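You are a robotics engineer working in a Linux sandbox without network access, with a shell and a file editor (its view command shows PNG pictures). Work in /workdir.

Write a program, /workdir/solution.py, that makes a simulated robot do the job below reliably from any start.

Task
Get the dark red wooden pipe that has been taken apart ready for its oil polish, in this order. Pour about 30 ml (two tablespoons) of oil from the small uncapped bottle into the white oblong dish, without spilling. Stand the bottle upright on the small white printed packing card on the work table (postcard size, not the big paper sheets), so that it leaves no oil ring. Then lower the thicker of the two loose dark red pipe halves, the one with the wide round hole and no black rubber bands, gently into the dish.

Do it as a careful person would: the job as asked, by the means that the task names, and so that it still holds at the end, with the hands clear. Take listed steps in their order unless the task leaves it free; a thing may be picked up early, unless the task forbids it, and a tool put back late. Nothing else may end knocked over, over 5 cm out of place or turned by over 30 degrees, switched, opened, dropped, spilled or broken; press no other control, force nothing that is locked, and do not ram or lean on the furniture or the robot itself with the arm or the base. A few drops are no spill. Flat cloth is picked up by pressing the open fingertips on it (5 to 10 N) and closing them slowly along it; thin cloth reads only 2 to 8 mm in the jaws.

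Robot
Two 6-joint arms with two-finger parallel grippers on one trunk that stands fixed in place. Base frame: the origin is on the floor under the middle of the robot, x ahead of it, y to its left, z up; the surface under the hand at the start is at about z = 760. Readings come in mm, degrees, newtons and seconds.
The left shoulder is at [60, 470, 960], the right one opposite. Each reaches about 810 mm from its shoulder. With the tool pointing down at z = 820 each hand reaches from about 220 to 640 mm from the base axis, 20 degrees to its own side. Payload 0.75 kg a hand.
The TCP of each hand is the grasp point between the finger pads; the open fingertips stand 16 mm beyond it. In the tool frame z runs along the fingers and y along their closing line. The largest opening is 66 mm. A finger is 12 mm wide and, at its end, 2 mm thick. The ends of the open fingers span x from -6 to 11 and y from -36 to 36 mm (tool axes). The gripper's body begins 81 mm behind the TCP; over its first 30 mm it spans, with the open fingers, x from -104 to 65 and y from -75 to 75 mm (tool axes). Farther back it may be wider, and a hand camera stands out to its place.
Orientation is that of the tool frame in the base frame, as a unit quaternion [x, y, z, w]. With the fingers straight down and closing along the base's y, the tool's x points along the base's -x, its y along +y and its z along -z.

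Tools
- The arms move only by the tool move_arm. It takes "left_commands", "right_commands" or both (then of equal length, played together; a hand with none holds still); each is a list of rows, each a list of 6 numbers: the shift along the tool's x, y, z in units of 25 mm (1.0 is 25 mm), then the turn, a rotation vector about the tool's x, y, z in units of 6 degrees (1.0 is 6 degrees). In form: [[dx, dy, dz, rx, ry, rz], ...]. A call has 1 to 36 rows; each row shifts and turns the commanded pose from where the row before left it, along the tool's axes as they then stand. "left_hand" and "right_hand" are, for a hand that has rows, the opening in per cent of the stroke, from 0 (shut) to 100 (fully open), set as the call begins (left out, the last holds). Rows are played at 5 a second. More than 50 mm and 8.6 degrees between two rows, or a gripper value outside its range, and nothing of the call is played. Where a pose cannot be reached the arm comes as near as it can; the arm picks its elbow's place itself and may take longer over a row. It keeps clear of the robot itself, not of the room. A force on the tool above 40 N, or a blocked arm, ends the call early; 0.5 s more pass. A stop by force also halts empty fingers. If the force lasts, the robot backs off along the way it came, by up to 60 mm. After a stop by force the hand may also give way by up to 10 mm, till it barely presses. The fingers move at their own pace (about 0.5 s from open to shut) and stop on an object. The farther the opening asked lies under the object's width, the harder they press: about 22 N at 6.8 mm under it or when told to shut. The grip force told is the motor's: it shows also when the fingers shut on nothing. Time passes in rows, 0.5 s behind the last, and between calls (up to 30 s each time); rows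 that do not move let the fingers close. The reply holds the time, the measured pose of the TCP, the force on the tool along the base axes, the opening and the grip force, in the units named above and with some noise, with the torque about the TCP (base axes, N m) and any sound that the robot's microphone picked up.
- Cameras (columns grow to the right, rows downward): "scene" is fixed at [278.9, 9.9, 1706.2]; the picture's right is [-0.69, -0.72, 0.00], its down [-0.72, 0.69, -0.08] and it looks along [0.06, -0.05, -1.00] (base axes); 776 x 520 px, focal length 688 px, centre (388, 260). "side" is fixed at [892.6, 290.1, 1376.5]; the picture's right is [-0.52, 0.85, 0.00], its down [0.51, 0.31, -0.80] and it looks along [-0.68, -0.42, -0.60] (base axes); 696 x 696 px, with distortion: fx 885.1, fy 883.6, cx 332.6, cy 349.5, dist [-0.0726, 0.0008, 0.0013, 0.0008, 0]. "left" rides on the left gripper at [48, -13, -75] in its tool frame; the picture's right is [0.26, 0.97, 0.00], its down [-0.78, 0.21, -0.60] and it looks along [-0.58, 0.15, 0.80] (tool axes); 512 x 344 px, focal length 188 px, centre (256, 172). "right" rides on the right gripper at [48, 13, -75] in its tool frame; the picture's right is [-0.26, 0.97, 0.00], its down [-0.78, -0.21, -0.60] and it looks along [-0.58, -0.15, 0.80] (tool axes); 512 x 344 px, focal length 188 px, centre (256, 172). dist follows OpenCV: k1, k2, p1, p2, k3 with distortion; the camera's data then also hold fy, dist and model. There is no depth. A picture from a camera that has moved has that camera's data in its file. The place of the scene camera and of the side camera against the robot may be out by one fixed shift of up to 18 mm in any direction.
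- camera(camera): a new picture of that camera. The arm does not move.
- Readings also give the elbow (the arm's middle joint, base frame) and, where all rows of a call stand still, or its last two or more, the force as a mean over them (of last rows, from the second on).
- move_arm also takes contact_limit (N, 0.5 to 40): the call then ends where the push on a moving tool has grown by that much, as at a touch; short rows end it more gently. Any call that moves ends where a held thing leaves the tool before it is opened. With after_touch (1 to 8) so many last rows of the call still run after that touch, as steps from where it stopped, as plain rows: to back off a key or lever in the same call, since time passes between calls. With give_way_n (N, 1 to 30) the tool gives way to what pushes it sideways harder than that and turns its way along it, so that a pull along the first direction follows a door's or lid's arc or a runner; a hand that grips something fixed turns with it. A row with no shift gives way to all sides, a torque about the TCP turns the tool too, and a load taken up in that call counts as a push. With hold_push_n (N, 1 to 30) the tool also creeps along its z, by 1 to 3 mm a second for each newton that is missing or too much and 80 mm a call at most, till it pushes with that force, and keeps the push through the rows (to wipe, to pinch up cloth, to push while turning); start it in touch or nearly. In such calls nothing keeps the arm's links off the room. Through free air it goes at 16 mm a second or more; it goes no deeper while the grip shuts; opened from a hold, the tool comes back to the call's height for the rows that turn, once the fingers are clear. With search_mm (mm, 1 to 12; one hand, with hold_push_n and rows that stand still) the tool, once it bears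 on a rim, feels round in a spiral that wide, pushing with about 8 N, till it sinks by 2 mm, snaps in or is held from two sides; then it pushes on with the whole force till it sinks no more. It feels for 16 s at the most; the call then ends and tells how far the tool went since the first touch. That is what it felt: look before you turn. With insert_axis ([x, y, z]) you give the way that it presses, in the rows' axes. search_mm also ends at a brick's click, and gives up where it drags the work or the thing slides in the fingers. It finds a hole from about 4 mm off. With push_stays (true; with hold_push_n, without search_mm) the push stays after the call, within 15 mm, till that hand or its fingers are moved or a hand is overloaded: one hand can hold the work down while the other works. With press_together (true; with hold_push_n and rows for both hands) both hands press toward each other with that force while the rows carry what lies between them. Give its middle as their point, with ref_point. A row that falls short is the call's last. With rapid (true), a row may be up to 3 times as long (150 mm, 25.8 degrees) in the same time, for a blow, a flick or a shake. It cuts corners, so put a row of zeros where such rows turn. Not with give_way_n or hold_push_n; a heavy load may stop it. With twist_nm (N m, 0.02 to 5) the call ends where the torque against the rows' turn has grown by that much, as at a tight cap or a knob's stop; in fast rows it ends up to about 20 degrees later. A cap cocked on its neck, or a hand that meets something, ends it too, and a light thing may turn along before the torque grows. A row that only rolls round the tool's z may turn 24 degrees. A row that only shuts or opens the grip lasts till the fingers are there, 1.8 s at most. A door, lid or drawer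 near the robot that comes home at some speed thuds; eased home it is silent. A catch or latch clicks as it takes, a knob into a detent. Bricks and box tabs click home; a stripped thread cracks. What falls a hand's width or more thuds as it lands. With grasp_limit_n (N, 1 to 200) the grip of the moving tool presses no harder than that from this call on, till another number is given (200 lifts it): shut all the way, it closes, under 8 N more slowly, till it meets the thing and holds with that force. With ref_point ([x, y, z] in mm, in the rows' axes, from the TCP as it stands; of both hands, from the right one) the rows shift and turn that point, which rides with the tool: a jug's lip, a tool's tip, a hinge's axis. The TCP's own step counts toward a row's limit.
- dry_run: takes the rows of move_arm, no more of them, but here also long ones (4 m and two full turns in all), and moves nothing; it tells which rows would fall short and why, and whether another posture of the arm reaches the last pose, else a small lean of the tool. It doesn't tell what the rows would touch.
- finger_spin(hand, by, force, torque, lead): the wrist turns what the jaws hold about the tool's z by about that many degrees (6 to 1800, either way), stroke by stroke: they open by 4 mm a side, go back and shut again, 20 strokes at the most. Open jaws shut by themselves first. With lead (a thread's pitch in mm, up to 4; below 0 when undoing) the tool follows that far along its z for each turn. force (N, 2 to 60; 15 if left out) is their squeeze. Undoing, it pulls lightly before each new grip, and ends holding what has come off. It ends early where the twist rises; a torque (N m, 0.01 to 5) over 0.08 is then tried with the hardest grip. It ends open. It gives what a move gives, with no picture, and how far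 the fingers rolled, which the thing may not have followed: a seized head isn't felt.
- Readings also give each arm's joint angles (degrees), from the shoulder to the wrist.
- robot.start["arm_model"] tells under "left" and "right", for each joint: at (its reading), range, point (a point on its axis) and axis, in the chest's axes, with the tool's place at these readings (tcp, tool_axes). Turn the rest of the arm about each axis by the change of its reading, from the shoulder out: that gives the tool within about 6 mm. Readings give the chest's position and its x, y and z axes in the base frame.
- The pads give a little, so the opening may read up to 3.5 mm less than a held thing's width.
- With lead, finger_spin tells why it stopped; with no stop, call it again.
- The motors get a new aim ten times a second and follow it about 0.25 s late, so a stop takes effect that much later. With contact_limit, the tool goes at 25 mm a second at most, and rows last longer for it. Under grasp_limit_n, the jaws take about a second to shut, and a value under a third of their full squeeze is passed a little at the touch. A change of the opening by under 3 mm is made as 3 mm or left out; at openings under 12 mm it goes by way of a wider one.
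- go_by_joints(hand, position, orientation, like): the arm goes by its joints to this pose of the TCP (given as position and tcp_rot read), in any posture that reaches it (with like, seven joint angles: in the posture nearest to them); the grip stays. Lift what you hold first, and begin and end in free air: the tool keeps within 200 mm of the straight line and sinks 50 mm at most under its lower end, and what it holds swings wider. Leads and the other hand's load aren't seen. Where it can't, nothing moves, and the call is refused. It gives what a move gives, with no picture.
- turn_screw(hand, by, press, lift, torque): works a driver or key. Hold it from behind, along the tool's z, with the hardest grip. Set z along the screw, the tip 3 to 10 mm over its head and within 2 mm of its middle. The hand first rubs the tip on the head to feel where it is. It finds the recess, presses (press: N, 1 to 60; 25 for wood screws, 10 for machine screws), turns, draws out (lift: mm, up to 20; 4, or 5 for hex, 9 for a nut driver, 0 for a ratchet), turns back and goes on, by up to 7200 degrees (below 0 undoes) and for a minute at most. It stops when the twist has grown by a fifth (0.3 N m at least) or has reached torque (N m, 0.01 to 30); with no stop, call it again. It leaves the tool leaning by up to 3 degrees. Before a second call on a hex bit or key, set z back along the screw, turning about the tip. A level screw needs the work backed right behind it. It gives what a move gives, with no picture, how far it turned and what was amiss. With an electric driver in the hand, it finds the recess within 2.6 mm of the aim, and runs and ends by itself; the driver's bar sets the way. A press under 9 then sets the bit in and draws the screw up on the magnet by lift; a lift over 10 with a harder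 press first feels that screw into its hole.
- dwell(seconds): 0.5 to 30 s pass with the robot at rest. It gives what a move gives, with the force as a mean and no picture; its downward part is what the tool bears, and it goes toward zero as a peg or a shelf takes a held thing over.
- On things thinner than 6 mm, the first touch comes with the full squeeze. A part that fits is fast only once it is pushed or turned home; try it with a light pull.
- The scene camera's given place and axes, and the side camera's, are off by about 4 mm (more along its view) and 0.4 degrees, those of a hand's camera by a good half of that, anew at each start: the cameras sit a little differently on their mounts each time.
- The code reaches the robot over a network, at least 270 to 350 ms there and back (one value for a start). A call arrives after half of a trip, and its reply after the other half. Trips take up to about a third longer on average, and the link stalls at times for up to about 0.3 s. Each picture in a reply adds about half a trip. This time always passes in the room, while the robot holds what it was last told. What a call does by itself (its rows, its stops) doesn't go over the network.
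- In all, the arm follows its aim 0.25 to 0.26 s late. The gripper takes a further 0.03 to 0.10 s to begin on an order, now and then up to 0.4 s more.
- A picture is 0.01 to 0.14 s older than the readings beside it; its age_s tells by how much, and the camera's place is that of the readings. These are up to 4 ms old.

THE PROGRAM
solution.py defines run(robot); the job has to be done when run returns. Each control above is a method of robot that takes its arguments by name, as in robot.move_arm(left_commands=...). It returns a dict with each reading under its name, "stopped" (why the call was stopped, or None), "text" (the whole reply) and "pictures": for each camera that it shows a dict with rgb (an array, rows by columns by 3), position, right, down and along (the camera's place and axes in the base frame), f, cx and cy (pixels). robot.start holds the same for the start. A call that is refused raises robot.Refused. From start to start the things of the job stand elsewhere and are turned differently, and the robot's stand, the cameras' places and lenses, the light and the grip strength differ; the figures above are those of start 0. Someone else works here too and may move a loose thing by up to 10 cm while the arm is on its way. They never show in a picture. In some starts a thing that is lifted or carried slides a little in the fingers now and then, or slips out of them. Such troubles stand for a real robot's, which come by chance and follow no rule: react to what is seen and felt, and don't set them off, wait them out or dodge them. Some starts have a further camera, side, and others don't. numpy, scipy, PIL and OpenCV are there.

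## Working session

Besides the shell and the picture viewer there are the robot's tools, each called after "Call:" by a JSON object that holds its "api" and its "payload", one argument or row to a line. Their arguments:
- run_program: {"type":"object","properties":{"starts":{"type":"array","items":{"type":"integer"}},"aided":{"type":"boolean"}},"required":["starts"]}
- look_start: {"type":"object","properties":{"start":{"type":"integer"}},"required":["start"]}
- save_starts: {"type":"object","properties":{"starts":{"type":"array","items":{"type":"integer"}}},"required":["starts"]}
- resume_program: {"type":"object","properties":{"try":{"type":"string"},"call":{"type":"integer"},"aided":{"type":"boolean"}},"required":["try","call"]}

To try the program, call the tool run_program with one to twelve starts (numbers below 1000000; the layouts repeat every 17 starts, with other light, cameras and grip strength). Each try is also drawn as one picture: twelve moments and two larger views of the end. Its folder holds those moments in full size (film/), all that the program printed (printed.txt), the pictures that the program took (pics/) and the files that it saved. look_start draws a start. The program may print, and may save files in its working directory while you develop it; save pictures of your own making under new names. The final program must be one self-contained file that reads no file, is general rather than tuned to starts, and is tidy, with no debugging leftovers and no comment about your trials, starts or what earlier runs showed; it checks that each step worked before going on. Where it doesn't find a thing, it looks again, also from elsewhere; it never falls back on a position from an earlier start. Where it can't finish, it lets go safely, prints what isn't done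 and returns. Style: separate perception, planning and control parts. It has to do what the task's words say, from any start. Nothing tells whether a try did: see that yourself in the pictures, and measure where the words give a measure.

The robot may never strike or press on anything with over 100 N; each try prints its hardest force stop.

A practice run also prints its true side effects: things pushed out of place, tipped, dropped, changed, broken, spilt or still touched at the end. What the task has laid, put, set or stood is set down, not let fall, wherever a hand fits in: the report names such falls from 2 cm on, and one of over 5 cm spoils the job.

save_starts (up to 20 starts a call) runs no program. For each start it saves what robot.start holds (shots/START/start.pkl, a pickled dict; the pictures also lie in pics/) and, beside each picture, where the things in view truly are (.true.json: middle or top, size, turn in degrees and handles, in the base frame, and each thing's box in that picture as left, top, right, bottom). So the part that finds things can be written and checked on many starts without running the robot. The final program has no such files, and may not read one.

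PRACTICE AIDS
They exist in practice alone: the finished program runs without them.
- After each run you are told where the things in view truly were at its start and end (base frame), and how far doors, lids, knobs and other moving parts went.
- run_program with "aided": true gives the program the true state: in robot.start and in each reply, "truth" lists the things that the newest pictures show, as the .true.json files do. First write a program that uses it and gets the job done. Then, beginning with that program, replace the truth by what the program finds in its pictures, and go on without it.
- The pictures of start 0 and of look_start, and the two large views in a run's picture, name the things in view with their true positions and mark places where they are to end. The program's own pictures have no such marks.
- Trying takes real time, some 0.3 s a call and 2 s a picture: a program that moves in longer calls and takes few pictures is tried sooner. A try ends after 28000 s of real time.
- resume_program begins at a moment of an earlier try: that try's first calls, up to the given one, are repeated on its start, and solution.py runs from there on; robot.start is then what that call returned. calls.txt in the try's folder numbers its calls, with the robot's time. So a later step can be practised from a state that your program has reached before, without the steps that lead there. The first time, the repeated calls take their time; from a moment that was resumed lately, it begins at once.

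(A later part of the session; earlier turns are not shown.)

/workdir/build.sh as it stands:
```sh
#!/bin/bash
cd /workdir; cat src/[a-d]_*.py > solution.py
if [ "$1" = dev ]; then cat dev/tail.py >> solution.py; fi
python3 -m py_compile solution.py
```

```bash
cd /workdir; sed -n 275,366p src/b_perception.py; cat src/c_planning.py
```

```text
            if all(shown.values()):
                scores = np.prod([np.hstack(values).mean(1) for values in shown.values()], 0) ** (1 / len(parts))
                tries.append(Sighting(scores.max(), *spots[scores.argmax(), :2], yaw))
        found += [max(tries)] if tries and max(tries).score > least else []
    return sorted(found, reverse=True)


def find(name, picture, eye, table, others):
    """The sightings of the named thing; the others are convex bodies that are known to be something else."""
    if name == "dish":
        return find_rectangle(picture, eye, table + DISH_RIM_Z, others, dish_score, 0.58)
    if name == "card":
        return find_rectangle(picture, eye, table + CARD_Z, others, card_score, 0.48)
    redness, yellowness = (plan_view(picture, eye, channel, table + 28) for channel in ("redness", "yellowness"))
    if name == "bowl":
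        wood = ((redness > 0.2) & (redness > 0.6 * yellowness)).astype(np.float32)
        likely = cv2.blur(wood, (13, 13)) > 0.5
        return find_by_edges(picture, eye, table, name, likely, np.arange(36) * 10 * DEG, ("outline", "hole"), 0.65)
    amber = ((yellowness > 0.45) & (redness < 0.6 * yellowness)).astype(np.float32)
    return find_by_edges(picture, eye, table, name, cv2.blur(amber, (25, 25)) > 0.03, [0.0], ("ring",), 0.5)


def best_shift(strength, slopes, reach):
    """The whitened change of state that puts the most edge points on peaks, by an annealed random search."""
    random = np.random.default_rng(0)
    left, sizes, right = np.linalg.svd(slopes, full_matrices=False)
    spreads = sizes / np.sqrt(len(slopes))
    keep = spreads > 0.1
    if not keep.any():
        return np.zeros(slopes.shape[1])
    basis, spreads = (left * sizes)[:, keep], spreads[keep]
    tolerance = max(2.0, 0.5 * spreads[0])
    tries = np.vstack([0 * spreads, 1.2 * random.standard_normal((6000, keep.sum()))])
    for _ in range(7):
        steps = np.arange(-int(2 * tolerance), int(2 * tolerance) + 1) / (2 * tolerance)
        reward = ndimage.grey_dilation(strength, structure=-steps[None] ** 2, mode="constant")
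        reward = np.pad(reward, ((0, 0), (1, 1))).astype(np.float32)
        index = np.clip(np.rint(2 * (tries @ basis.T + reach)).astype(int) + 1, 0, reward.shape[1] - 1)
        scores = reward[np.arange(len(slopes)), index].sum(1) - 0.5 * (tries ** 2).sum(1)
        best = tries[np.argsort(-scores)[:100]]
        tolerance = max(1.5, 0.65 * tolerance)
        jitter = random.standard_normal((2500, keep.sum())) * np.minimum(0.5, 0.5 * tolerance / spreads)
        tries = np.vstack([best, np.repeat(best, 25, axis=0) + jitter])
    return best[0] @ right[keep]


def verdict(name, hits):
    """True: the thing is where it is thought to be. False: it is not. None: too little of it is in view."""
    shares = {part: np.mean(values) for part, values in hits.items() if len(values) >= 8}
    if name in FLAT:
        ways = [[shares[part] for part in shares if part % 2 == way] for way in (0, 1)]
        if all(way and max(way) > 0.5 for way in ways):
            return True
        missed = sum(len(hits[part]) for part in shares if shares[part] < 0.3)
        return False if missed >= 22 and any(way and max(way) < 0.3 for way in ways) else None
    if sum(len(hits[part]) for part in shares) < 14:
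        return None
    return bool(max(shares.values()) > 0.55)


class World:
    """A Kalman filter over the things' places and the errors of the joints' readings and of the cameras."""

    JOINT_ERRORS = np.array([0.9, 1.4, 2.0, 2.8, 2.8, 2.4]) * DEG
    JOINT_PLAY = np.array([0.25, 0.15, 0.25, 0.7, 0.35, 0.7]) * DEG
    SLIDE = np.array([6.0, 1.0, 6.0, 2 * DEG, 7 * DEG, 2 * DEG])

    def __init__(self, start, chains):
        self.chains = chains
        spreads = {"table": [2.0], "scene": [10.0] * 3 + [0.4 * DEG] * 3}
        for hand in HANDS:
            spreads[hand] = self.JOINT_ERRORS
            spreads[hand + " play"] = self.JOINT_PLAY
            spreads[hand + " mount"] = [2.0, 2.0, 3.5] + [0.25 * DEG] * 3
        for name in SHAPES:
            spreads[name] = [1.0] * 3
            spreads[name + " in hand"] = [1.0] * 6
        ends = np.cumsum([len(s) for s in spreads.values()])
        self.slot = {key: np.arange(end - len(s), end) for (key, s), end in zip(spreads.items(), ends)}
        self.x = np.zeros(ends[-1])
        self.cov = np.diag(np.concatenate(list(spreads.values())) ** 2)
        self.floors = {}           # of each thing that is known to stand somewhere, its height over the table
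        self.held = {}             # of each thing in a hand, that hand and the thing's pose in it when taken
        self.reading = start
        self.mounts = {hand: read_pose(start, hand).inverse() @ Picture(hand, start["pictures"][hand]).told
                       for hand in HANDS}
        for hand in HANDS:
            slopes = self._slopes(lambda x: self.tool(hand, x).p, self.x, [hand])
            self.cov = np.linalg.inv(np.linalg.inv(self.cov) + slopes.T @ slopes / 7.0 ** 2)

    @property
    def table(self):


# ======================================================================================
# Planning
# ======================================================================================

Grip = namedtuple("Grip", "hand tool opening")          # the tool's pose in the thing's frame
Pour = namedtuple("Pour", "spot side pitch height")     # the spot is in the dish's frame

BOTTLE_GRIP_Z, BOWL_GRIP = 52.0, np.array([-11.5, 0.0, 24.0])
BOWL_OPENING = 47.0
FINGER_MIDDLE = np.array([2.5, 0.0, 0.0])
STANDOFF = 100.0           # how far before a grip the straight approach begins
CARRY_HEIGHT = 50.0        # of a load's underside over the table
POUR_FOOT_HEIGHT = 60.0    # of the bottle's foot over the table, while it is over the dish
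CARRY_TILT, FIRST_TILT, LAST_TILT = 40 * DEG, 70 * DEG, 100 * DEG


@lru_cache(maxsize=None)
def gripper_points(opening):
    """Points strewn over the gripper, in the tool's frame."""
    points = []
    for corners in fingers(opening) + PALM:
        counts = [int(np.linalg.norm(corners[k] - corners[0]) / 22) + 2 for k in (4, 2, 1)]
        grid = np.stack(np.meshgrid(*[np.linspace(0, 1, count) for count in counts])).reshape(3, -1)
        points.append(np.column_stack([ndimage.map_coordinates(corners[:, k].reshape(2, 2, 2), grid, order=1)
                                       for k in range(3)]))
    return np.vstack(points)


def block_distance(points, corners):
    """From each point to an upright block."""
    low, high = corners.min(0), corners.max(0)
    beyond = np.maximum(low - points, points - high)
    return np.linalg.norm(np.maximum(beyond, 0), axis=1) + np.minimum(beyond.max(1), 0)


def pointing(heading, pitch, roll):
    """The tool's orientation, with its fingers pitched down from the level heading."""
    return yawed(heading) @ turn([0, np.pi / 2 + pitch, 0]) @ yawed(roll)


def backed_off(tool, distance):
    return tool.shifted(distance * (0.2 * UP - tool.R[:, 2]))


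class Planner:
    """Chooses poses and paths, as true joint angles, for the world as it is known."""

    SOLIDS = {"dish": DISH_BLOCK,
              "bowl": block((-BOWL_HALF[0], BOWL_HALF[0]), BOWL_PINS, (0, BOWL_TALL))}

    def __init__(self, world):
        self.world = world
        self.chains = world.chains

    def arm_points(self, hand, q, opening=None):
        """Points on the arm, and how far the arm reaches round each."""
        tool, joints, _ = self.chains[hand].links(q)
        gripper = tool.apply(gripper_points(round(opening or self.world.opening(hand))))
        limbs = np.vstack([np.linspace(joints[2], joints[4], 8), np.linspace(joints[1], joints[2], 8)[3:]])
        return np.vstack([gripper, limbs]), np.concatenate([np.zeros(len(gripper)), np.full(len(limbs), 50.0)])

    def clearance(self, hand, q, ignore=(), opening=None):
        """The least gap between the arm with its load and everything else; "load" and things may be ignored."""
        world, load = self.world, self.world.load(hand)
        points, radii = self.arm_points(hand, q, opening)
        if load and "load" not in ignore:
            carried = (self.chains[hand].pose(q) @ world.in_hand(load)).apply(HULLS[load])
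            points, radii = np.vstack([points, carried]), np.concatenate([radii, np.zeros(len(carried))])
        gaps = [points[:, 2] - world.table, block_distance(points, PLATFORM)]
        for name in set(world.floors) - set(ignore) - {"card"}:
            local = world.pose(name).inverse().apply(points)
            if name == "bottle":
                local[:, 0], local[:, 1] = np.hypot(local[:, 0], local[:, 1]), 0
            gaps.append(block_distance(local, self.SOLIDS.get(name, BOTTLE_CORNERS)))
        if "arm" not in ignore:
            other = HANDS[1 - HANDS.index(hand)]
            gaps.append(self.arm_gaps(points, other, world.joints(other)))
        return (np.min(gaps, 0) - radii).min()

    def arm_gaps(self, points, hand, q):
        others, radii = self.arm_points(hand, q)
        distances, nearest = cKDTree(others).query(points)
        return distances - radii[nearest] - 15

    def in_plane(self, hand, rider, target, pitch, roll):
        """The tool's pose in the arm's own upright plane that brings a point of the tool's frame to the target."""
        offset = pointing(0, pitch, roll) @ rider
        reach = target - self.chains[hand].shoulder
        heading = bearing(reach) - np.arcsin(np.clip(offset[1] / np.hypot(*reach[:2]), -1, 1))
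        return Pose(target - yawed(heading) @ offset, pointing(heading, pitch, roll))

    def route(self, hand, goal):
        """Joint angles to pass through on the way to the goal, over things if they are in the way."""
        chain, start = self.chains[hand], self.world.joints(hand)
        needed = min(25, self.clearance(hand, start) - 3, self.clearance(hand, goal) - 3)
        ends = [[[]] + [[raised] for raised in (chain.solve(chain.pose(q).shifted(h * UP)) for h in (40, 100, 170))
                        if raised is not None] for q in (start, goal)]
        for i, j in sorted(np.ndindex(*map(len, ends)), key=sum):
            way = [start] + ends[0][i] + ends[1][j] + [goal]
            if all(self.clearance(hand, q) >= needed for a, b in zip(way, way[1:])
                   for q in np.linspace(a, b, int(np.abs(b - a).max() / (4 * DEG)) + 2)[1:]):
                return way[1:]
        raise Setback(f"there is no free way for the {hand} arm")

    def reach(self, hand, tool):
        q = self.chains[hand].solve(tool)
        if q is None:
            raise Setback(f"the {hand} arm cannot reach far enough")
        return q

    def gap_at(self, hand, tools, **options):
        """The least clearance at these poses of the tool; far below zero if one is out of reach."""
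        least = np.inf
        for tool in tools:
            q = self.chains[hand].solve(tool)
            if q is None:
                return -1e3
            least = min(least, self.clearance(hand, q, **options))
        return least

    def rest(self, hand):
        """The tool's pose out of the way of the work and of the scene camera."""
        place = np.array([340.0, 0.85 * self.chains[hand].shoulder[1], self.world.table + 300])
        if self.world.load(hand) == "bottle":
            return self.bottle_at(place - 190 * UP)
        return self.in_plane(hand, np.zeros(3), place, 90 * DEG, 0)

    def view(self, hand, target, distance, pitch, roll):
        """The tool's pose that shows the target to the hand's camera, clear of the fingers."""
        return self.in_plane(hand, self.world.mounts[hand].apply(distance * unit([0, -0.42, 1])), target, pitch, roll)

    def views(self, hand, target):
        """Some different views of the target, with a wide berth round the arm."""
        for pitch, roll in ((85, 30), (60, -30), (70, 0), (50, 25)):
            for distance in (310, 370, 430):
                tool = self.view(hand, target, distance, pitch * DEG, roll * DEG)
                if self.gap_at(hand, [tool]) > 55:
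                    yield tool
                    break

    def search_views(self, hand):
        """Views from high up that together cover the work area."""
        side = np.sign(self.chains[hand].shoulder[1])
        for (x, y), pitch in itertools.product(((420, 60), (370, 220), (480, -110)), (80, 62)):
            tool = self.view(hand, np.array([x, side * y, self.world.table]), 380, pitch * DEG, 0)
            if self.gap_at(hand, [tool]) > 90:
                yield tool

    def nearest_hands(self, place):
        return sorted(HANDS, key=lambda hand: np.linalg.norm(place - self.chains[hand].shoulder))

    def approach_gap(self, name, grip):
        tool = self.world.pose(name) @ grip.tool
        return self.gap_at(grip.hand, [backed_off(tool, d) for d in (0, STANDOFF / 2, STANDOFF)],
                           ignore=(name, "arm"), opening=grip.opening)

    def bottle_grip(self):
        """A grip round the bottle's middle, as level as its surroundings allow."""
        bottle, options = self.world.pose("bottle"), []
        for rank, hand in enumerate(self.nearest_hands(bottle.p)):
            for pitch, swing in itertools.product((30, 36, 44, 52, 60), (0, -12, 12, -24, 24, -36, 36)):
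                tool = bottle.inverse() @ self.in_plane(hand, -3 * UP, bottle.p + BOTTLE_GRIP_Z * UP, pitch * DEG, 0)
                grip = Grip(hand, Pose(np.zeros(3), yawed(swing * DEG)) @ tool, FULL_OPENING)
                cost = pitch + 0.3 * abs(swing) + 30 * rank
                if all(cost < other for other, _ in options):
                    gap = self.approach_gap("bottle", grip)
                    options += [(cost + 2 * max(0, 20 - gap), grip)] if gap > 4 else []
        if not options:
            raise Failure("there is no room to grip the bottle")
        return min(options, key=lambda option: option[0])[1]

    def bottle_at(self, target, rider=0.0, tilt=0.0, side=0, pitch=None):
        """The tool's pose that brings a point on the held bottle's axis to the target, tilted by the wrist's roll."""
        bottle = self.world.in_hand("bottle")
        axis = bottle.R[:, 2]
        level = np.arcsin(-axis[2])
        pitch = level if pitch is None else level + (pitch - level) * min(1, tilt / FIRST_TILT)
        swing = np.arccos(np.clip((np.cos(tilt) + np.sin(pitch) * axis[2]) / (np.cos(level) * np.cos(pitch)), -1, 1))
        return self.in_plane(self.world.held["bottle"][0], bottle.apply(rider * UP), target, pitch,
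                             side * swing - bearing(-axis))

    def holding(self, name, place, height):
        """The tool's pose with the held thing this high over the place."""
        return place.shifted(height * UP) @ self.world.in_hand(name).inverse()

    def bottle_place(self):
        """The held bottle's pose on the middle of the card."""
        return self.bottle_at(self.world.pose("card").p + CARD_Z * UP) @ self.world.in_hand("bottle")

    def pouring(self, pour, tilt):
        """The tool's pose with the bottle's mouth over the spot, and its foot clear of the dish."""
        foot_below_mouth = BOTTLE_HEIGHT * np.cos(tilt) + BOTTLE_RADIUS * np.sin(tilt)
        mouth = self.world.pose("dish").apply(pour.spot)
        mouth[2] = self.world.table + max(pour.height, POUR_FOOT_HEIGHT + foot_below_mouth)
        return self.bottle_at(mouth, BOTTLE_HEIGHT, tilt, pour.side, pour.pitch)

    def pour(self, floor, scene, spot=None):
        """Where and how to pour: over bare floor well inside the dish, low, and in the scene camera's view."""
        hand, options = self.world.held["bottle"][0], []
        chain = self.chains[hand]
        inside = (DISH_FLOOR_HALF - np.abs(floor.cells[..., :2])).min(-1)
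        merit = np.minimum(floor.room + 10, inside) - 0.04 * np.linalg.norm(
            self.world.pose("dish").apply(floor.cells) - chain.shoulder, axis=-1)
        ranked = floor.cells.reshape(-1, 3)[np.argsort(-merit.ravel())]
        nearer = [cell for cell in ranked[:1500] if abs(cell[0]) < abs(ranked[0, 0]) - 40 and floor.lookup(floor.room, cell) > 14]
        for place in [spot] if spot is not None else [ranked[0]] + nearer[:1]:
            for side, pitch in itertools.product((-1, 1), (28, 18, 8, 0)):
                for height in range(88, 135, 9):
                    pour = Pour(place, side, pitch * DEG, height)
                    tools = [self.pouring(pour, tilt) for tilt in (LAST_TILT, 85 * DEG, FIRST_TILT, CARRY_TILT)]
                    gap = self.gap_at(hand, tools, ignore=("arm",))
                    if gap > 14:
                        q = chain.solve(tools[1])
                        seen = floor.in_view(scene, self.world.eye(scene), self.world.bodies(hand, q))
                        awkward = max(0, 10 - abs(q[4]) / DEG) + max(0, 45 - q[2] / DEG)
                        options.append((height + 2 * awkward - 40 * seen[floor.floor].mean(), pour))
                    if gap > 14 or gap < -100:
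                        break
            if options:
                return min(options, key=lambda option: option[0])[1]
        raise Failure("there is no way to pour into the dish")

    def watch(self, hand, floor, pour, scene, lens):
        """A view of the dish for the free hand that shows what the pouring arm hides from the scene camera."""
        world, pourer = self.world, self.world.held["bottle"][0]
        postures = [self.reach(pourer, self.pouring(pour, tilt)) for tilt in (85 * DEG, CARRY_TILT, LAST_TILT)]
        screens = world.bodies(pourer, postures[0])
        covered = floor.in_view(scene, world.eye(scene), screens)
        options = []
        for distance, pitch, roll in itertools.product((250, 320, 390), (28, 40, 55, 70), (-45, 0, 45)):
            tool = self.view(hand, world.pose("dish").p, distance, pitch * DEG, roll * DEG)
            q = self.chains[hand].solve(tool)
            if q is None or self.clearance(hand, q, ignore=("arm",)) < 45:
                continue
            if min(self.arm_gaps(self.arm_points(hand, q)[0], pourer, posture).min() for posture in postures) < 45:
                continue
            own = floor.in_view(lens, tool @ world.mounts[hand], screens + [tool.apply(f) for f in fingers(FULL_OPENING)])
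            left = covered & floor.in_view(scene, world.eye(scene), world.bodies(hand, q))
            options.append(((own | left).sum() + 0.5 * own.sum() - distance, tool))
        return max(options, key=lambda option: option[0])[1] if options else None

    def bowl_places(self, floor):
        """Poses for the bowl in the dish's frame with room for the fingers, the roomiest first."""
        outline = np.vstack([self.SOLIDS["bowl"][:4] * scale for scale in (1, 0.5, (0, 1, 0), (1, 0, 0))]
                            + [BOWL_GRIP + [x, side * (BOWL_OPENING / 2 + 3), 0] for x in (-12, 12) for side in (-1, 1)])
        spots, places = floor.cells[floor.room > 12], []
        for yaw in np.arange(24) * 15 * DEG:
            room = floor.lookup(floor.room, spots[:, None] + outline @ yawed(yaw).T).min(1)
            ease = room + 0.02 * floor.lookup(floor.room, spots)
            places += [(room[i], Pose(spots[i], yawed(yaw))) for i in np.argsort(-ease)[:1] if room[i] > 0]
        return sorted(places, key=lambda place: -place[0])

    def bowl_place(self, grip, floor):
        """The best pose in the dish's frame for a bowl held like this, with its merit; None if there is none."""
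        dish, best = self.world.pose("dish"), None
        for room, place in self.bowl_places(floor):
            if best and room < best[0]:
                break
            tool = dish @ place @ grip.tool
            gap = self.gap_at(grip.hand, [tool.shifted(1.3 * CARRY_HEIGHT * UP), backed_off(tool, STANDOFF / 2), tool.shifted(20 * UP)],
                              ignore=("dish", "bowl", "load", "arm"), opening=grip.opening)
            merit = room - max(0, 25 - gap)
            if gap > 8 and (best is None or merit > best[0]):
                best = (merit, place)
        return best

    def bowl_grip(self, floor):
        """A grip across the bowl's tall end, leaning as little as the reach to the dish allows."""
        for hand in self.nearest_hands(self.world.pose("bowl").p):
            options = []
            for lean, flip in itertools.product((0, -12, 12, -24, 24), (0, np.pi)):
                tool = Pose(BOWL_GRIP, pointing(0, (90 + lean) * DEG, flip)) @ Pose(-FINGER_MIDDLE, np.eye(3))
                grip = Grip(hand, tool, BOWL_OPENING)
                gap = self.approach_gap("bowl", grip)
                place = self.bowl_place(grip, floor) if gap > -8 else None
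                if place:
                    wrist = self.reach(hand, self.world.pose("bowl") @ grip.tool)[5]
                    options.append((place[0] + min(gap, 5) - 0.2 * abs(lean) - abs(wrist), grip))
            if options:
                return max(options, key=lambda option: option[0])[1]
        raise Failure("there is no way to take the pipe bowl to the dish")
```

```bash
cd /workdir; cat src/d_control.py; cat dev/tail.py
```

```text
# ======================================================================================
# Control
# ======================================================================================

WIDTHS = {"bottle": (39.0, 50.0), "bowl": (20.0, 38.0)}      # what the jaws may read on each thing
BRISK, CAREFUL, SLOW = 32.0, 14.0, 4.0     # mm a row
SLIDE_LIMITS = {"bottle": 15.0, "bowl": 9.0}
OIL_PER_TILT = 5.0 / DEG                   # ml that leave the nearly level bottle as it tilts on
ATTEMPTS = 8


class Arms:
    """Plays paths as rows, and makes up for the joints' errors, sag and friction."""

    def __init__(self, robot, world):
        self.robot, self.world, self.chains = robot, world, world.chains
        self.command, self.aim, self.lead = {}, {}, {}
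        for hand in HANDS:
            self._restart(hand)

    def _restart(self, hand):
        self.command[hand] = self.aim[hand] = self.chains[hand].read(self.world.reading)
        self.lead[hand] = np.zeros(6)

    @staticmethod
    def _friction(q, way):
        """How far each joint rests behind its command, after moving this way; most when the shoulder lifts."""
        forward = np.array([0, 0.6, 0.4, 0, 0, 0]) * DEG
        back = np.array([0, 0.9 * DEG + 0.019 * q[1], 0.3 * DEG, 0, 0, 0])
        return np.where(way > 0, forward, -back)

    def _rows(self, hand, commands, pace):
        chain, rows, q = self.chains[hand], [], self.command[hand]
        for goal in commands:
            span = chain.pose(q).to(chain.pose(goal))
            turning = max(np.linalg.norm(span[3:]), np.abs(goal - q).max()) / DEG
            count = int(max(np.linalg.norm(span[:3]), 5 * turning) / pace) + 1
            poses = [chain.pose(between) for between in np.linspace(q, goal, count + 1)]
            for before, after in zip(poses, poses[1:]):
                step = before.inverse() @ after
                rows.append([*map(float, step.p / 25), *map(float, rotvec(step.R) / (6 * DEG))])
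            q = goal
        return rows

    def _call(self, hand, rows, **options):
        reply = self.world.reading = self.robot.move_arm(**{hand + "_commands": rows}, **options)
        if reply["stopped"] or "out of reach" in reply["text"]:
            self._restart(hand)
        load = self.world.load(hand)
        if load and not self.holds(hand, load):
            self.world.forget(load)
            raise Setback(f"the {load} slipped out of the fingers")
        if reply["stopped"]:
            raise Setback(f"the {hand} arm was stopped: {reply['stopped']}")

    def _play(self, hand, aims, pace):
        commands = []
        for aim in aims:
            way = aim - self.aim[hand]
            self.lead[hand] = np.where(np.abs(way) > 0.2 * DEG, self._friction(aim, way), self.lead[hand])
            commands.append(aim + self.lead[hand])
            self.aim[hand] = aim
        rows = self._rows(hand, commands, pace) + [[0.0] * 6]
        self.world.stir(hand, 0.2 if len(rows) > 6 else 0.7)
        self.command[hand] = commands[-1]
        for first in range(0, len(rows), 36):
            self._call(hand, rows[first:first + 36])

    def follow(self, hand, way, pace):
        """Goes through these true joint angles."""
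        self._play(hand, [q - self.world.joint_errors(hand) for q in way], pace)

    def nudge(self, hand, tool, pace=CAREFUL):
        """Moves the command on by what the tool lacks of this nearby pose."""
        step = self.chains[hand].step(self.world.joints(hand), self.world.tool(hand).to(tool), 30.0)
        self._play(hand, [self.aim[hand] + step], pace)

    def roll(self, hand, angle):
        """Rolls the tool by its last joint alone, and gives the rotation that was read."""
        before = read_pose(self.world.reading, hand)
        self._play(hand, [self.aim[hand] + [0, 0, 0, 0, 0, angle]], CAREFUL)
        return before.to(read_pose(self.world.reading, hand))[3:]

    def settle(self, hand, tool, within):
        for _ in range(5):
            error = self.world.tool(hand).to(tool)
            if np.linalg.norm(error[:3]) < within and np.linalg.norm(error[3:]) < within * DEG:
                return
            self.nudge(hand, tool)

    def grip(self, hand, opening):
        self._call(hand, [[0.0] * 6] * 5, **{hand + "_hand": 100 * opening / FULL_OPENING})

    def holds(self, hand, name):
        return WIDTHS[name][0] < self.world.opening(hand) < WIDTHS[name][1]

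    def wait(self, seconds):
        self.world.reading = self.robot.dwell(seconds=float(seconds))


class Job:
    """The steps of the job, each with its checks."""

    def __init__(self, robot):
        self.robot = robot
        self.world = World(robot.start, {hand: Chain(robot.start, hand) for hand in HANDS})
        self.planner = Planner(self.world)
        self.arms = Arms(robot, self.world)
        self.pictures = {camera: Picture(camera, robot.start["pictures"][camera]) for camera in HANDS + ("scene",)}
        self.floor = None
        self.dish_yaw = None
        self.taken_from = {}
        self.load_in_sight = False
        self.source = None         # where the oil lands, in the dish's frame
        self.oil = 0.0
        self.tipped = False
        self.pouring_tilt = FIRST_TILT
        self.undone = ["pour the oil", "stand the bottle on the card", "lower the pipe bowl into the dish"]

    # ---- moving

    def pace(self, hand):
        return CAREFUL if self.world.load(hand) else BRISK

    def go(self, hand, tool):
        self.arms.follow(hand, self.planner.route(hand, self.planner.reach(hand, tool)), self.pace(hand))

    def glide(self, hand, tool, pace=CAREFUL):
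        """Moves the tool along a straight line."""
        now = self.world.tool(hand)
        span = now.to(tool)
        shares = np.linspace(0, 1, int(np.linalg.norm(span[:3]) / 35) + 2)[1:]
        self.arms.follow(hand, [self.planner.reach(hand, Pose(now.p + s * span[:3], turn(s * span[3:]) @ now.R))
                                for s in shares], pace)

    def back_off(self, hand):
        """Draws an empty hand straight back from whatever is between its fingers."""
        tool = self.world.tool(hand)
        for distance in (STANDOFF, STANDOFF / 2):
            if tool.p[2] < self.world.table + 140 and self.world.chains[hand].solve(backed_off(tool, distance)) is not None:
                return self.glide(hand, backed_off(tool, distance))

    def rest(self, hand):
        goal = self.planner.rest(hand)
        if np.linalg.norm(self.world.tool(hand).p - goal.p) > 50:
            if not self.world.load(hand):
                self.back_off(hand)
            self.go(hand, goal)

    # ---- looking

    def picture(self, camera):
        self.pictures[camera] = Picture(camera, self.robot.camera(camera=camera)["pictures"][camera])
        return self.pictures[camera]

    def look(self, camera):
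        """Takes a picture, and gives the verdicts on the camera's own load and on the things that stand about."""
        picture, load = self.picture(camera), camera in HANDS and self.world.load(camera)
        verdicts = {load: self.world.follow(picture, load)} if load else {}
        return {**verdicts, **self.world.observe(picture, list(self.world.floors))}

    def still_there(self, name, cameras):
        """Whether a camera confirms the thing's place."""
        return any(self.look(camera)[name] for camera in cameras)

    def viewpoints(self):
        """Pictures to search: from above, then with the arms out of the way, then from the free hands."""
        yield self.picture("scene")
        for hand in sorted(HANDS, key=lambda hand: bool(self.world.load(hand))):
            if np.linalg.norm(self.world.tool(hand).p - self.planner.rest(hand).p) > 50:
                self.rest(hand)
                yield self.picture("scene")
        for hand in HANDS:
            if not self.world.load(hand):
                for tool in self.planner.search_views(hand):
                    self.go(hand, tool)
                    yield self.picture(hand)
                self.rest(hand)

    def locate(self, name):
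        """Finds a thing whose place is unknown or has changed."""
        self.world.forget(name)
        if not any(self.world.discover(picture, name, self.dish_yaw) for picture in self.viewpoints()):
            raise Failure(f"the {name} is nowhere to be seen standing on the table")
        if name == "dish":
            self.dish_yaw = bearing(self.world.pose(name).R[:, 0])

    def refresh(self):
        """Checks all things from above, and finds those that are missing or were moved."""
        picture = self.picture("scene")
        verdicts = self.world.observe(picture, list(self.world.floors))
        for name in SHAPES:
            if name not in self.world.held and verdicts.get(name, False) is False:
                self.locate(name)

    def survey(self):
        """Finds the things, and learns each arm's errors from views of them."""
        for hand in HANDS:
            self.rest(hand)
        self.refresh()
        for hand in HANDS:
            near = min(HULLS, key=lambda name: np.linalg.norm(self.world.pose(name).p - self.world.chains[hand].shoulder))
            target, good = np.mean([self.world.pose(name).p for name in ("dish", "card", near, near)], 0), 0
            for tool in self.planner.views(hand, target):
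                self.go(hand, tool)
                good += sum(map(bool, self.look(hand).values())) >= 2
                if good == 2:
                    break
            self.rest(hand)
            if not good:
                raise Setback(f"the {hand} hand's camera does not show the things where they should be")
        self.refresh()
        self.floor = DishFloor(self.world, self.pictures["scene"])
        self.floor.note_dry(self.pictures["scene"])

    # ---- taking and setting down

    def pick(self, name, grip):
        world, hand = self.world, grip.hand
        self.rest(HANDS[1 - HANDS.index(hand)])
        if abs(world.opening(hand) - FULL_OPENING) > 3:
            self.arms.grip(hand, FULL_OPENING)
        self.go(hand, backed_off(world.pose(name) @ grip.tool, STANDOFF))
        for distance in (STANDOFF / 2, 12, None):
            if not self.still_there(name, (hand, "scene")):
                world.forget(name)
                raise Setback(f"the {name} is no longer where it was")
            if distance:
                self.glide(hand, backed_off(world.pose(name) @ grip.tool, distance))
            if distance == STANDOFF / 2 and grip.opening < FULL_OPENING:
                self.arms.grip(hand, grip.opening)
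        self.arms.settle(hand, world.pose(name) @ grip.tool, 2.0)
        self.taken_from[name] = world.pose(name)
        self.arms.grip(hand, 0)
        if not self.arms.holds(hand, name):
            self.arms.grip(hand, grip.opening)
            world.forget(name)
            raise Setback(f"the fingers did not close on the {name}")
        world.take(name, hand)
        self.load_in_sight = self.look(hand)[name]
        lifted = world.tool(hand).shifted(CARRY_HEIGHT * UP)
        self.glide(hand, lifted)
        self.arms.settle(hand, lifted, 6.0)
        self.check_hold(name)

    def sits_well(self, name):
        """Whether a held thing still lies in the fingers much as it was taken."""
        before, self.load_in_sight = self.load_in_sight, self.look(self.world.held[name][0])[name]
        return self.world.slid(name) < SLIDE_LIMITS[name] and (self.load_in_sight or not before)

    def put_back(self, name):
        """Sets a held thing down where it was taken; a bottle that may be oily goes on the card."""
        on_card = name == "bottle" and self.tipped and self.world.knows("card")
        place = self.planner.bottle_place() if on_card else self.taken_from[name]
        self.go(self.world.held[name][0], self.planner.holding(name, place, CARRY_HEIGHT))
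        self.set_down(name, place)

    def check_hold(self, name):
        if not self.sits_well(name):
            self.put_back(name)
            raise Setback(f"the {name} slid in the fingers")

    def set_down(self, name, place):
        """Lowers the held thing in short steps till it bears on what is under it, and lets go."""
        world, hand = self.world, self.world.held[name][0]
        self.look(hand)
        self.arms.nudge(hand, self.planner.holding(name, place, 18))
        in_sight = self.look(hand)[name]
        stalls = 0
        while True:
            height = world.pose(name).p[2] - place.p[2]
            if stalls >= (2 if height < 5 else 5):
                break
            if height < -15:
                raise Setback(f"the {name} finds nothing to stand on")
            self.arms.nudge(hand, self.planner.holding(name, place, height - np.clip(height - 7, 2.5, 8)), SLOW)
            stalls = stalls + 1 if height - (world.pose(name).p[2] - place.p[2]) < 0.8 else 0
        if in_sight and height > 12:
            self.glide(hand, self.planner.holding(name, place, CARRY_HEIGHT))
            raise Setback(f"something is in the way of the {name}")
        world.release(name, place.p[2] - world.table)
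        self.arms.grip(hand, FULL_OPENING if name == "bottle" else BOWL_OPENING)
        self.rest(hand)

    # ---- the steps

    def take_bottle(self):
        if "bottle" not in self.world.held:
            self.refresh()
            self.pick("bottle", self.planner.bottle_grip())
        return self.world.held["bottle"][0]

    def gauge(self, cameras):
        """The least and the most oil that the dish may hold; a Setback if the dish is gone."""
        pictures = [self.picture(camera) for camera in cameras]
        verdicts = (self.world.observe(picture, ["dish"], learn=False)["dish"] for picture in pictures)
        if next((verdict for verdict in verdicts if verdict is not None), True) is False:
            self.world.forget("dish")
            raise Setback("the dish is no longer where it was")
        return self.floor.oil(pictures, self.source)

    def settled_oil(self, cameras):
        """Holds still while the stream dies down, unless there is enough oil before that."""
        for _ in range(3):
            self.arms.wait(1.5)
            least, most = self.gauge(cameras)
            if least > OIL_WANTED:
                break
        return least, most

    def start_stream(self, hand, pour, cameras):
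        """Tilts the bottle step by step till the puddle grows."""
        least, most = self.gauge(cameras)
        if not self.tipped:
            for camera in cameras:
                self.floor.note_dry(self.pictures[camera])
            self.tipped, least = True, 0.0
        self.oil = np.clip(self.oil, least, most)
        enough, step = least + 1.0, (1.0 if self.oil > 10 else 2.0) * DEG
        while least < enough:
            if self.oil > OIL_WANTED - 4:
                return
            if self.pouring_tilt > LAST_TILT:
                raise Failure("no more oil comes out of the bottle")
            self.pouring_tilt += step
            self.arms.nudge(hand, self.planner.pouring(pour, self.pouring_tilt))
            least, most = self.gauge(cameras)
        self.oil = least
        self.oil = np.clip(least + 4, *self.settled_oil(cameras))

    def dose(self, hand, cameras):
        """Tilts on by as much as the lacking oil calls for. The tilt tells what to expect, the puddle what came."""
        while self.oil < OIL_WANTED - 2:
            hinge = unit(np.cross(UP, self.world.pose("bottle").R[:, 2]))
            lacking = OIL_WANTED - 1 - self.oil
            portion = lacking if lacking < 10 else min(12, lacking - 6)
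            tilted = hinge @ self.arms.roll(hand, portion / OIL_PER_TILT / (hinge @ self.world.tool(hand).R[:, 2]))
            self.pouring_tilt += tilted
            if self.pouring_tilt > LAST_TILT:
                raise Failure(f"the bottle gave only about {self.oil:.0f} ml")
            before, expected = self.oil, max(0.5, tilted * OIL_PER_TILT)
            self.oil += expected
            came = np.clip(self.oil, *self.settled_oil(cameras)) - before
            self.oil = before + np.clip(came, 0.6 * expected, 1.4 * expected + 1)

    def tilt_through(self, hand, pour, tilts, pace):
        self.arms.follow(hand, [self.planner.reach(hand, self.planner.pouring(pour, tilt)) for tilt in tilts], pace)

    def pour_oil(self):
        world, planner, hand = self.world, self.planner, self.take_bottle()
        watcher = HANDS[1 - HANDS.index(hand)]
        pour = planner.pour(self.floor, self.pictures["scene"], self.source if self.tipped else None)
        self.source, cameras = pour.spot, ["scene"]
        view = planner.watch(watcher, self.floor, pour, self.pictures["scene"], self.pictures[watcher])
        if view is not None:
            self.go(watcher, view)
            cameras.append(watcher)
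            self.look(watcher)
        self.gauge(cameras)
        self.go(hand, planner.pouring(pour, CARRY_TILT))
        self.check_hold("bottle")
        self.gauge(cameras)
        self.pouring_tilt = max(FIRST_TILT, self.pouring_tilt - 5 * DEG)
        try:
            self.tilt_through(hand, pour, np.linspace(CARRY_TILT, FIRST_TILT, 4)[1:], CAREFUL)
            self.look(hand)
            self.arms.settle(hand, planner.pouring(pour, FIRST_TILT), 4.0)
            self.start_stream(hand, pour, cameras)
            self.dose(hand, cameras)
        finally:
            if "bottle" in world.held:
                self.tilt_through(hand, pour._replace(height=pour.height + 10), (FIRST_TILT, CARRY_TILT), 2 * CAREFUL)
                self.arms.wait(2)
                self.look(hand)
                self.go(hand, planner.holding("bottle", planner.bottle_place(), CARRY_HEIGHT))
        self.gauge(cameras)
        self.rest(watcher)
        print(f"The dish holds about {self.oil:.0f} ml of oil.")

    def stand_bottle(self):
        world, hand = self.world, self.take_bottle()
        self.go(hand, self.planner.holding("bottle", self.planner.bottle_place(), CARRY_HEIGHT))
        if not self.still_there("card", (hand, "scene")):
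            world.forget("card")
            raise Setback("the card is no longer where it was")
        self.set_down("bottle", self.planner.bottle_place())
        self.refresh()
        if (np.abs(world.pose("card").inverse().apply(world.pose("bottle").p)[:2]) > np.subtract(CARD_HALF, BOTTLE_RADIUS)).any():
            raise Setback("the bottle does not stand wholly on the card")

    def lower_bowl(self):
        world = self.world
        if "bowl" not in world.held:
            self.refresh()
            self.pick("bowl", self.planner.bowl_grip(self.floor))
        hand = world.held["bowl"][0]
        choice = self.planner.bowl_place(Grip(hand, world.in_hand("bowl").inverse(), BOWL_OPENING), self.floor)
        if choice is None:
            raise Failure("there is no room for the pipe bowl in the dish")
        self.go(hand, self.planner.holding("bowl", world.pose("dish") @ choice[1], CARRY_HEIGHT))
        if not self.still_there("dish", (hand, "scene")):
            world.forget("dish")
            raise Setback("the dish is no longer where it was")
        self.set_down("bowl", world.pose("dish") @ choice[1])
        self.refresh()
        if (np.abs(world.pose("dish").inverse().apply(world.pose("bowl").p)[:2]) > DISH_FLOOR_HALF).any():
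            raise Setback("the pipe bowl is not in the dish")

    def attempt(self, step):
        for remaining in reversed(range(ATTEMPTS)):
            try:
                return step()
            except Setback as setback:
                if not remaining:
                    raise
                print(f"Trying again, as {setback}.")
                self.recover()

    def recover(self):
        """Clears the empty hands away and brings the picture of the table up to date."""
        for hand in HANDS:
            if not self.world.load(hand):
                if self.world.opening(hand) < BOWL_OPENING - 5:
                    self.arms.grip(hand, BOWL_OPENING)
                self.rest(hand)
        self.refresh()

    def do(self):
        self.attempt(self.survey)
        for step in (self.pour_oil, self.stand_bottle, self.lower_bowl):
            self.attempt(step)
            self.undone.pop(0)

    def leave_safely(self):
        """Puts back what a hand still holds, and clears the hands away."""
        for name in list(self.world.held):
            self.put_back(name)
        for hand in HANDS:
            self.rest(hand)


def run(robot):
    job = Job(robot)
    try:
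        job.do()
        print("The job is done.")
    except (Failure, robot.Refused) as failure:
        print(f"Stopped, as {failure}. Not done: {'; '.join(job.undone)}.")
        try:
            job.leave_safely()
        except (Failure, robot.Refused) as trouble:
            print(f"The hands could not be cleared away, as {trouble}.")


# ---- dev recorder
import pickle as _pk, time as _tm, traceback as _tb, sys as _sys
_run=run
class _Rec:
    def __init__(s,robot): s.r=robot; s.start=robot.start; s.Refused=robot.Refused; s.log=[]
    def __getattr__(s,n):
        def f(**k):
            r=getattr(s.r,n)(**k); s.log.append((n,k,dict(r))); return r
        return f
def instrument(out):
    np.set_printoptions(precision=1,suppress=True,linewidth=200)
    def wrap(cls,name,fmt):
        old=getattr(cls,name)
        def new(s,*a,**k):
            t0=_tm.process_time(); r=old(s,*a,**k); txt=fmt(s,r,*a,**k)
            if txt: print(f'{name}: {txt}'+(f' [{_tm.process_time()-t0:.1f}s]' if _tm.process_time()-t0>1.5 else ''),file=out,flush=True)
            return r
        setattr(cls,name,new)
    def err(w,h,T):
        e=w.tool(h).to(T); return f"{h[0]} t={w.reading['t']} p={w.tool(h).p-[0,0,760]} lack={e[:3]} {np.linalg.norm(e[3:])/DEG:.1f}d q={np.degrees(w.joints(h)).round()} F={w.reading[h+'_contact_force']} w={w.opening(h)}"
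    wrap(Arms,'follow',lambda s,r,h,way,p:f'{len(way)} '+err(s.world,h,s.chains[h].pose(way[-1])))
    wrap(Arms,'nudge',lambda s,r,h,T,*a:err(s.world,h,T)+(f" tilt={np.degrees(np.arccos(s.world.pose('bottle').R[2,2])):.1f}" if s.world.load(h)=='bottle' else ''))
    wrap(Arms,'grip',lambda s,r,h,o:f"{h} {o} w={s.world.opening(h)} g={s.world.reading[h+'_grip_force']}")
    def obs(s,r,p,names,**k):
        if all(n in s.held for n in names): return ''
        return f"#{getattr(p,'n','')} {p.camera} "+' '.join(n+{True:'+',False:'X',None:'.'}[v]+(str(s.pose(n).p[:2]) if v else '') for n,v in r.items())+(f' off={np.degrees(s.joint_errors(p.camera))}' if p.camera in HANDS else '')+f' z={s.table:.1f}'
    wrap(World,'observe',obs)
    wrap(World,'follow',lambda s,r,p,n:f"#{getattr(p,'n','')} {n} {r} slide={s.x[s.slot[n+' in hand']][:3]} {np.degrees(s.x[s.slot[n+' in hand']][3:])}")
    wrap(World,'discover',lambda s,r,p,n,*a:f'{n} {p.camera} {r}')
    wrap(DishFloor,'oil',lambda s,r,*a:f'{r} tint='+' '.join(f"{np.nan_to_num(np.nanpercentile(np.append(s.tints(p)-s.dry.get(p.camera,0),0),[10,50,90]))*100}".replace(' ','_') for p in a[0]))
    wrap(Arms,'roll',lambda s,r,h,a:f"t={s.world.reading['t']} {a/DEG:.2f} -> {np.linalg.norm(r)/DEG:.2f} tilt={np.degrees(np.arccos(s.world.pose('bottle').R[2,2])):.1f}")
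    wrap(Planner,'pour',lambda s,r,*a:f'{r.spot} side {r.side} pitch {r.pitch/DEG:.0f} h {r.height}')
    wrap(Planner,'watch',lambda s,r,*a:f'{r and r.p}')
    wrap(Planner,'bottle_grip',lambda s,r:f'{r.hand} pitch {np.degrees(np.arcsin(-r.tool.R[2,2])):.0f} gap {s.approach_gap("bottle",r):.0f}')
    wrap(Planner,'bowl_grip',lambda s,r,f:f'{r.hand} z {r.tool.R[:,2]*10} gap {s.approach_gap("bowl",r):.0f}')
    old=Job.picture
    def picture(s,c):
        p=old(s,c); p.n=len(s.robot.log); return p
    Job.picture=picture
def run(robot):
    r=_Rec(robot); out=open('dbg.txt','w'); instrument(out)
    try: _run(r)
    except Exception: _tb.print_exc(file=out); print(_tb.format_exc()[-600:])
    finally:
        _pk.dump((dict(robot.start),r.log),open('log.pkl','wb')); out.close()
```

```bash
cd /workdir; ./build.sh dev && wc -l solution.py; cp -r src /tmp/src_013
```

```text
1619 solution.py
```

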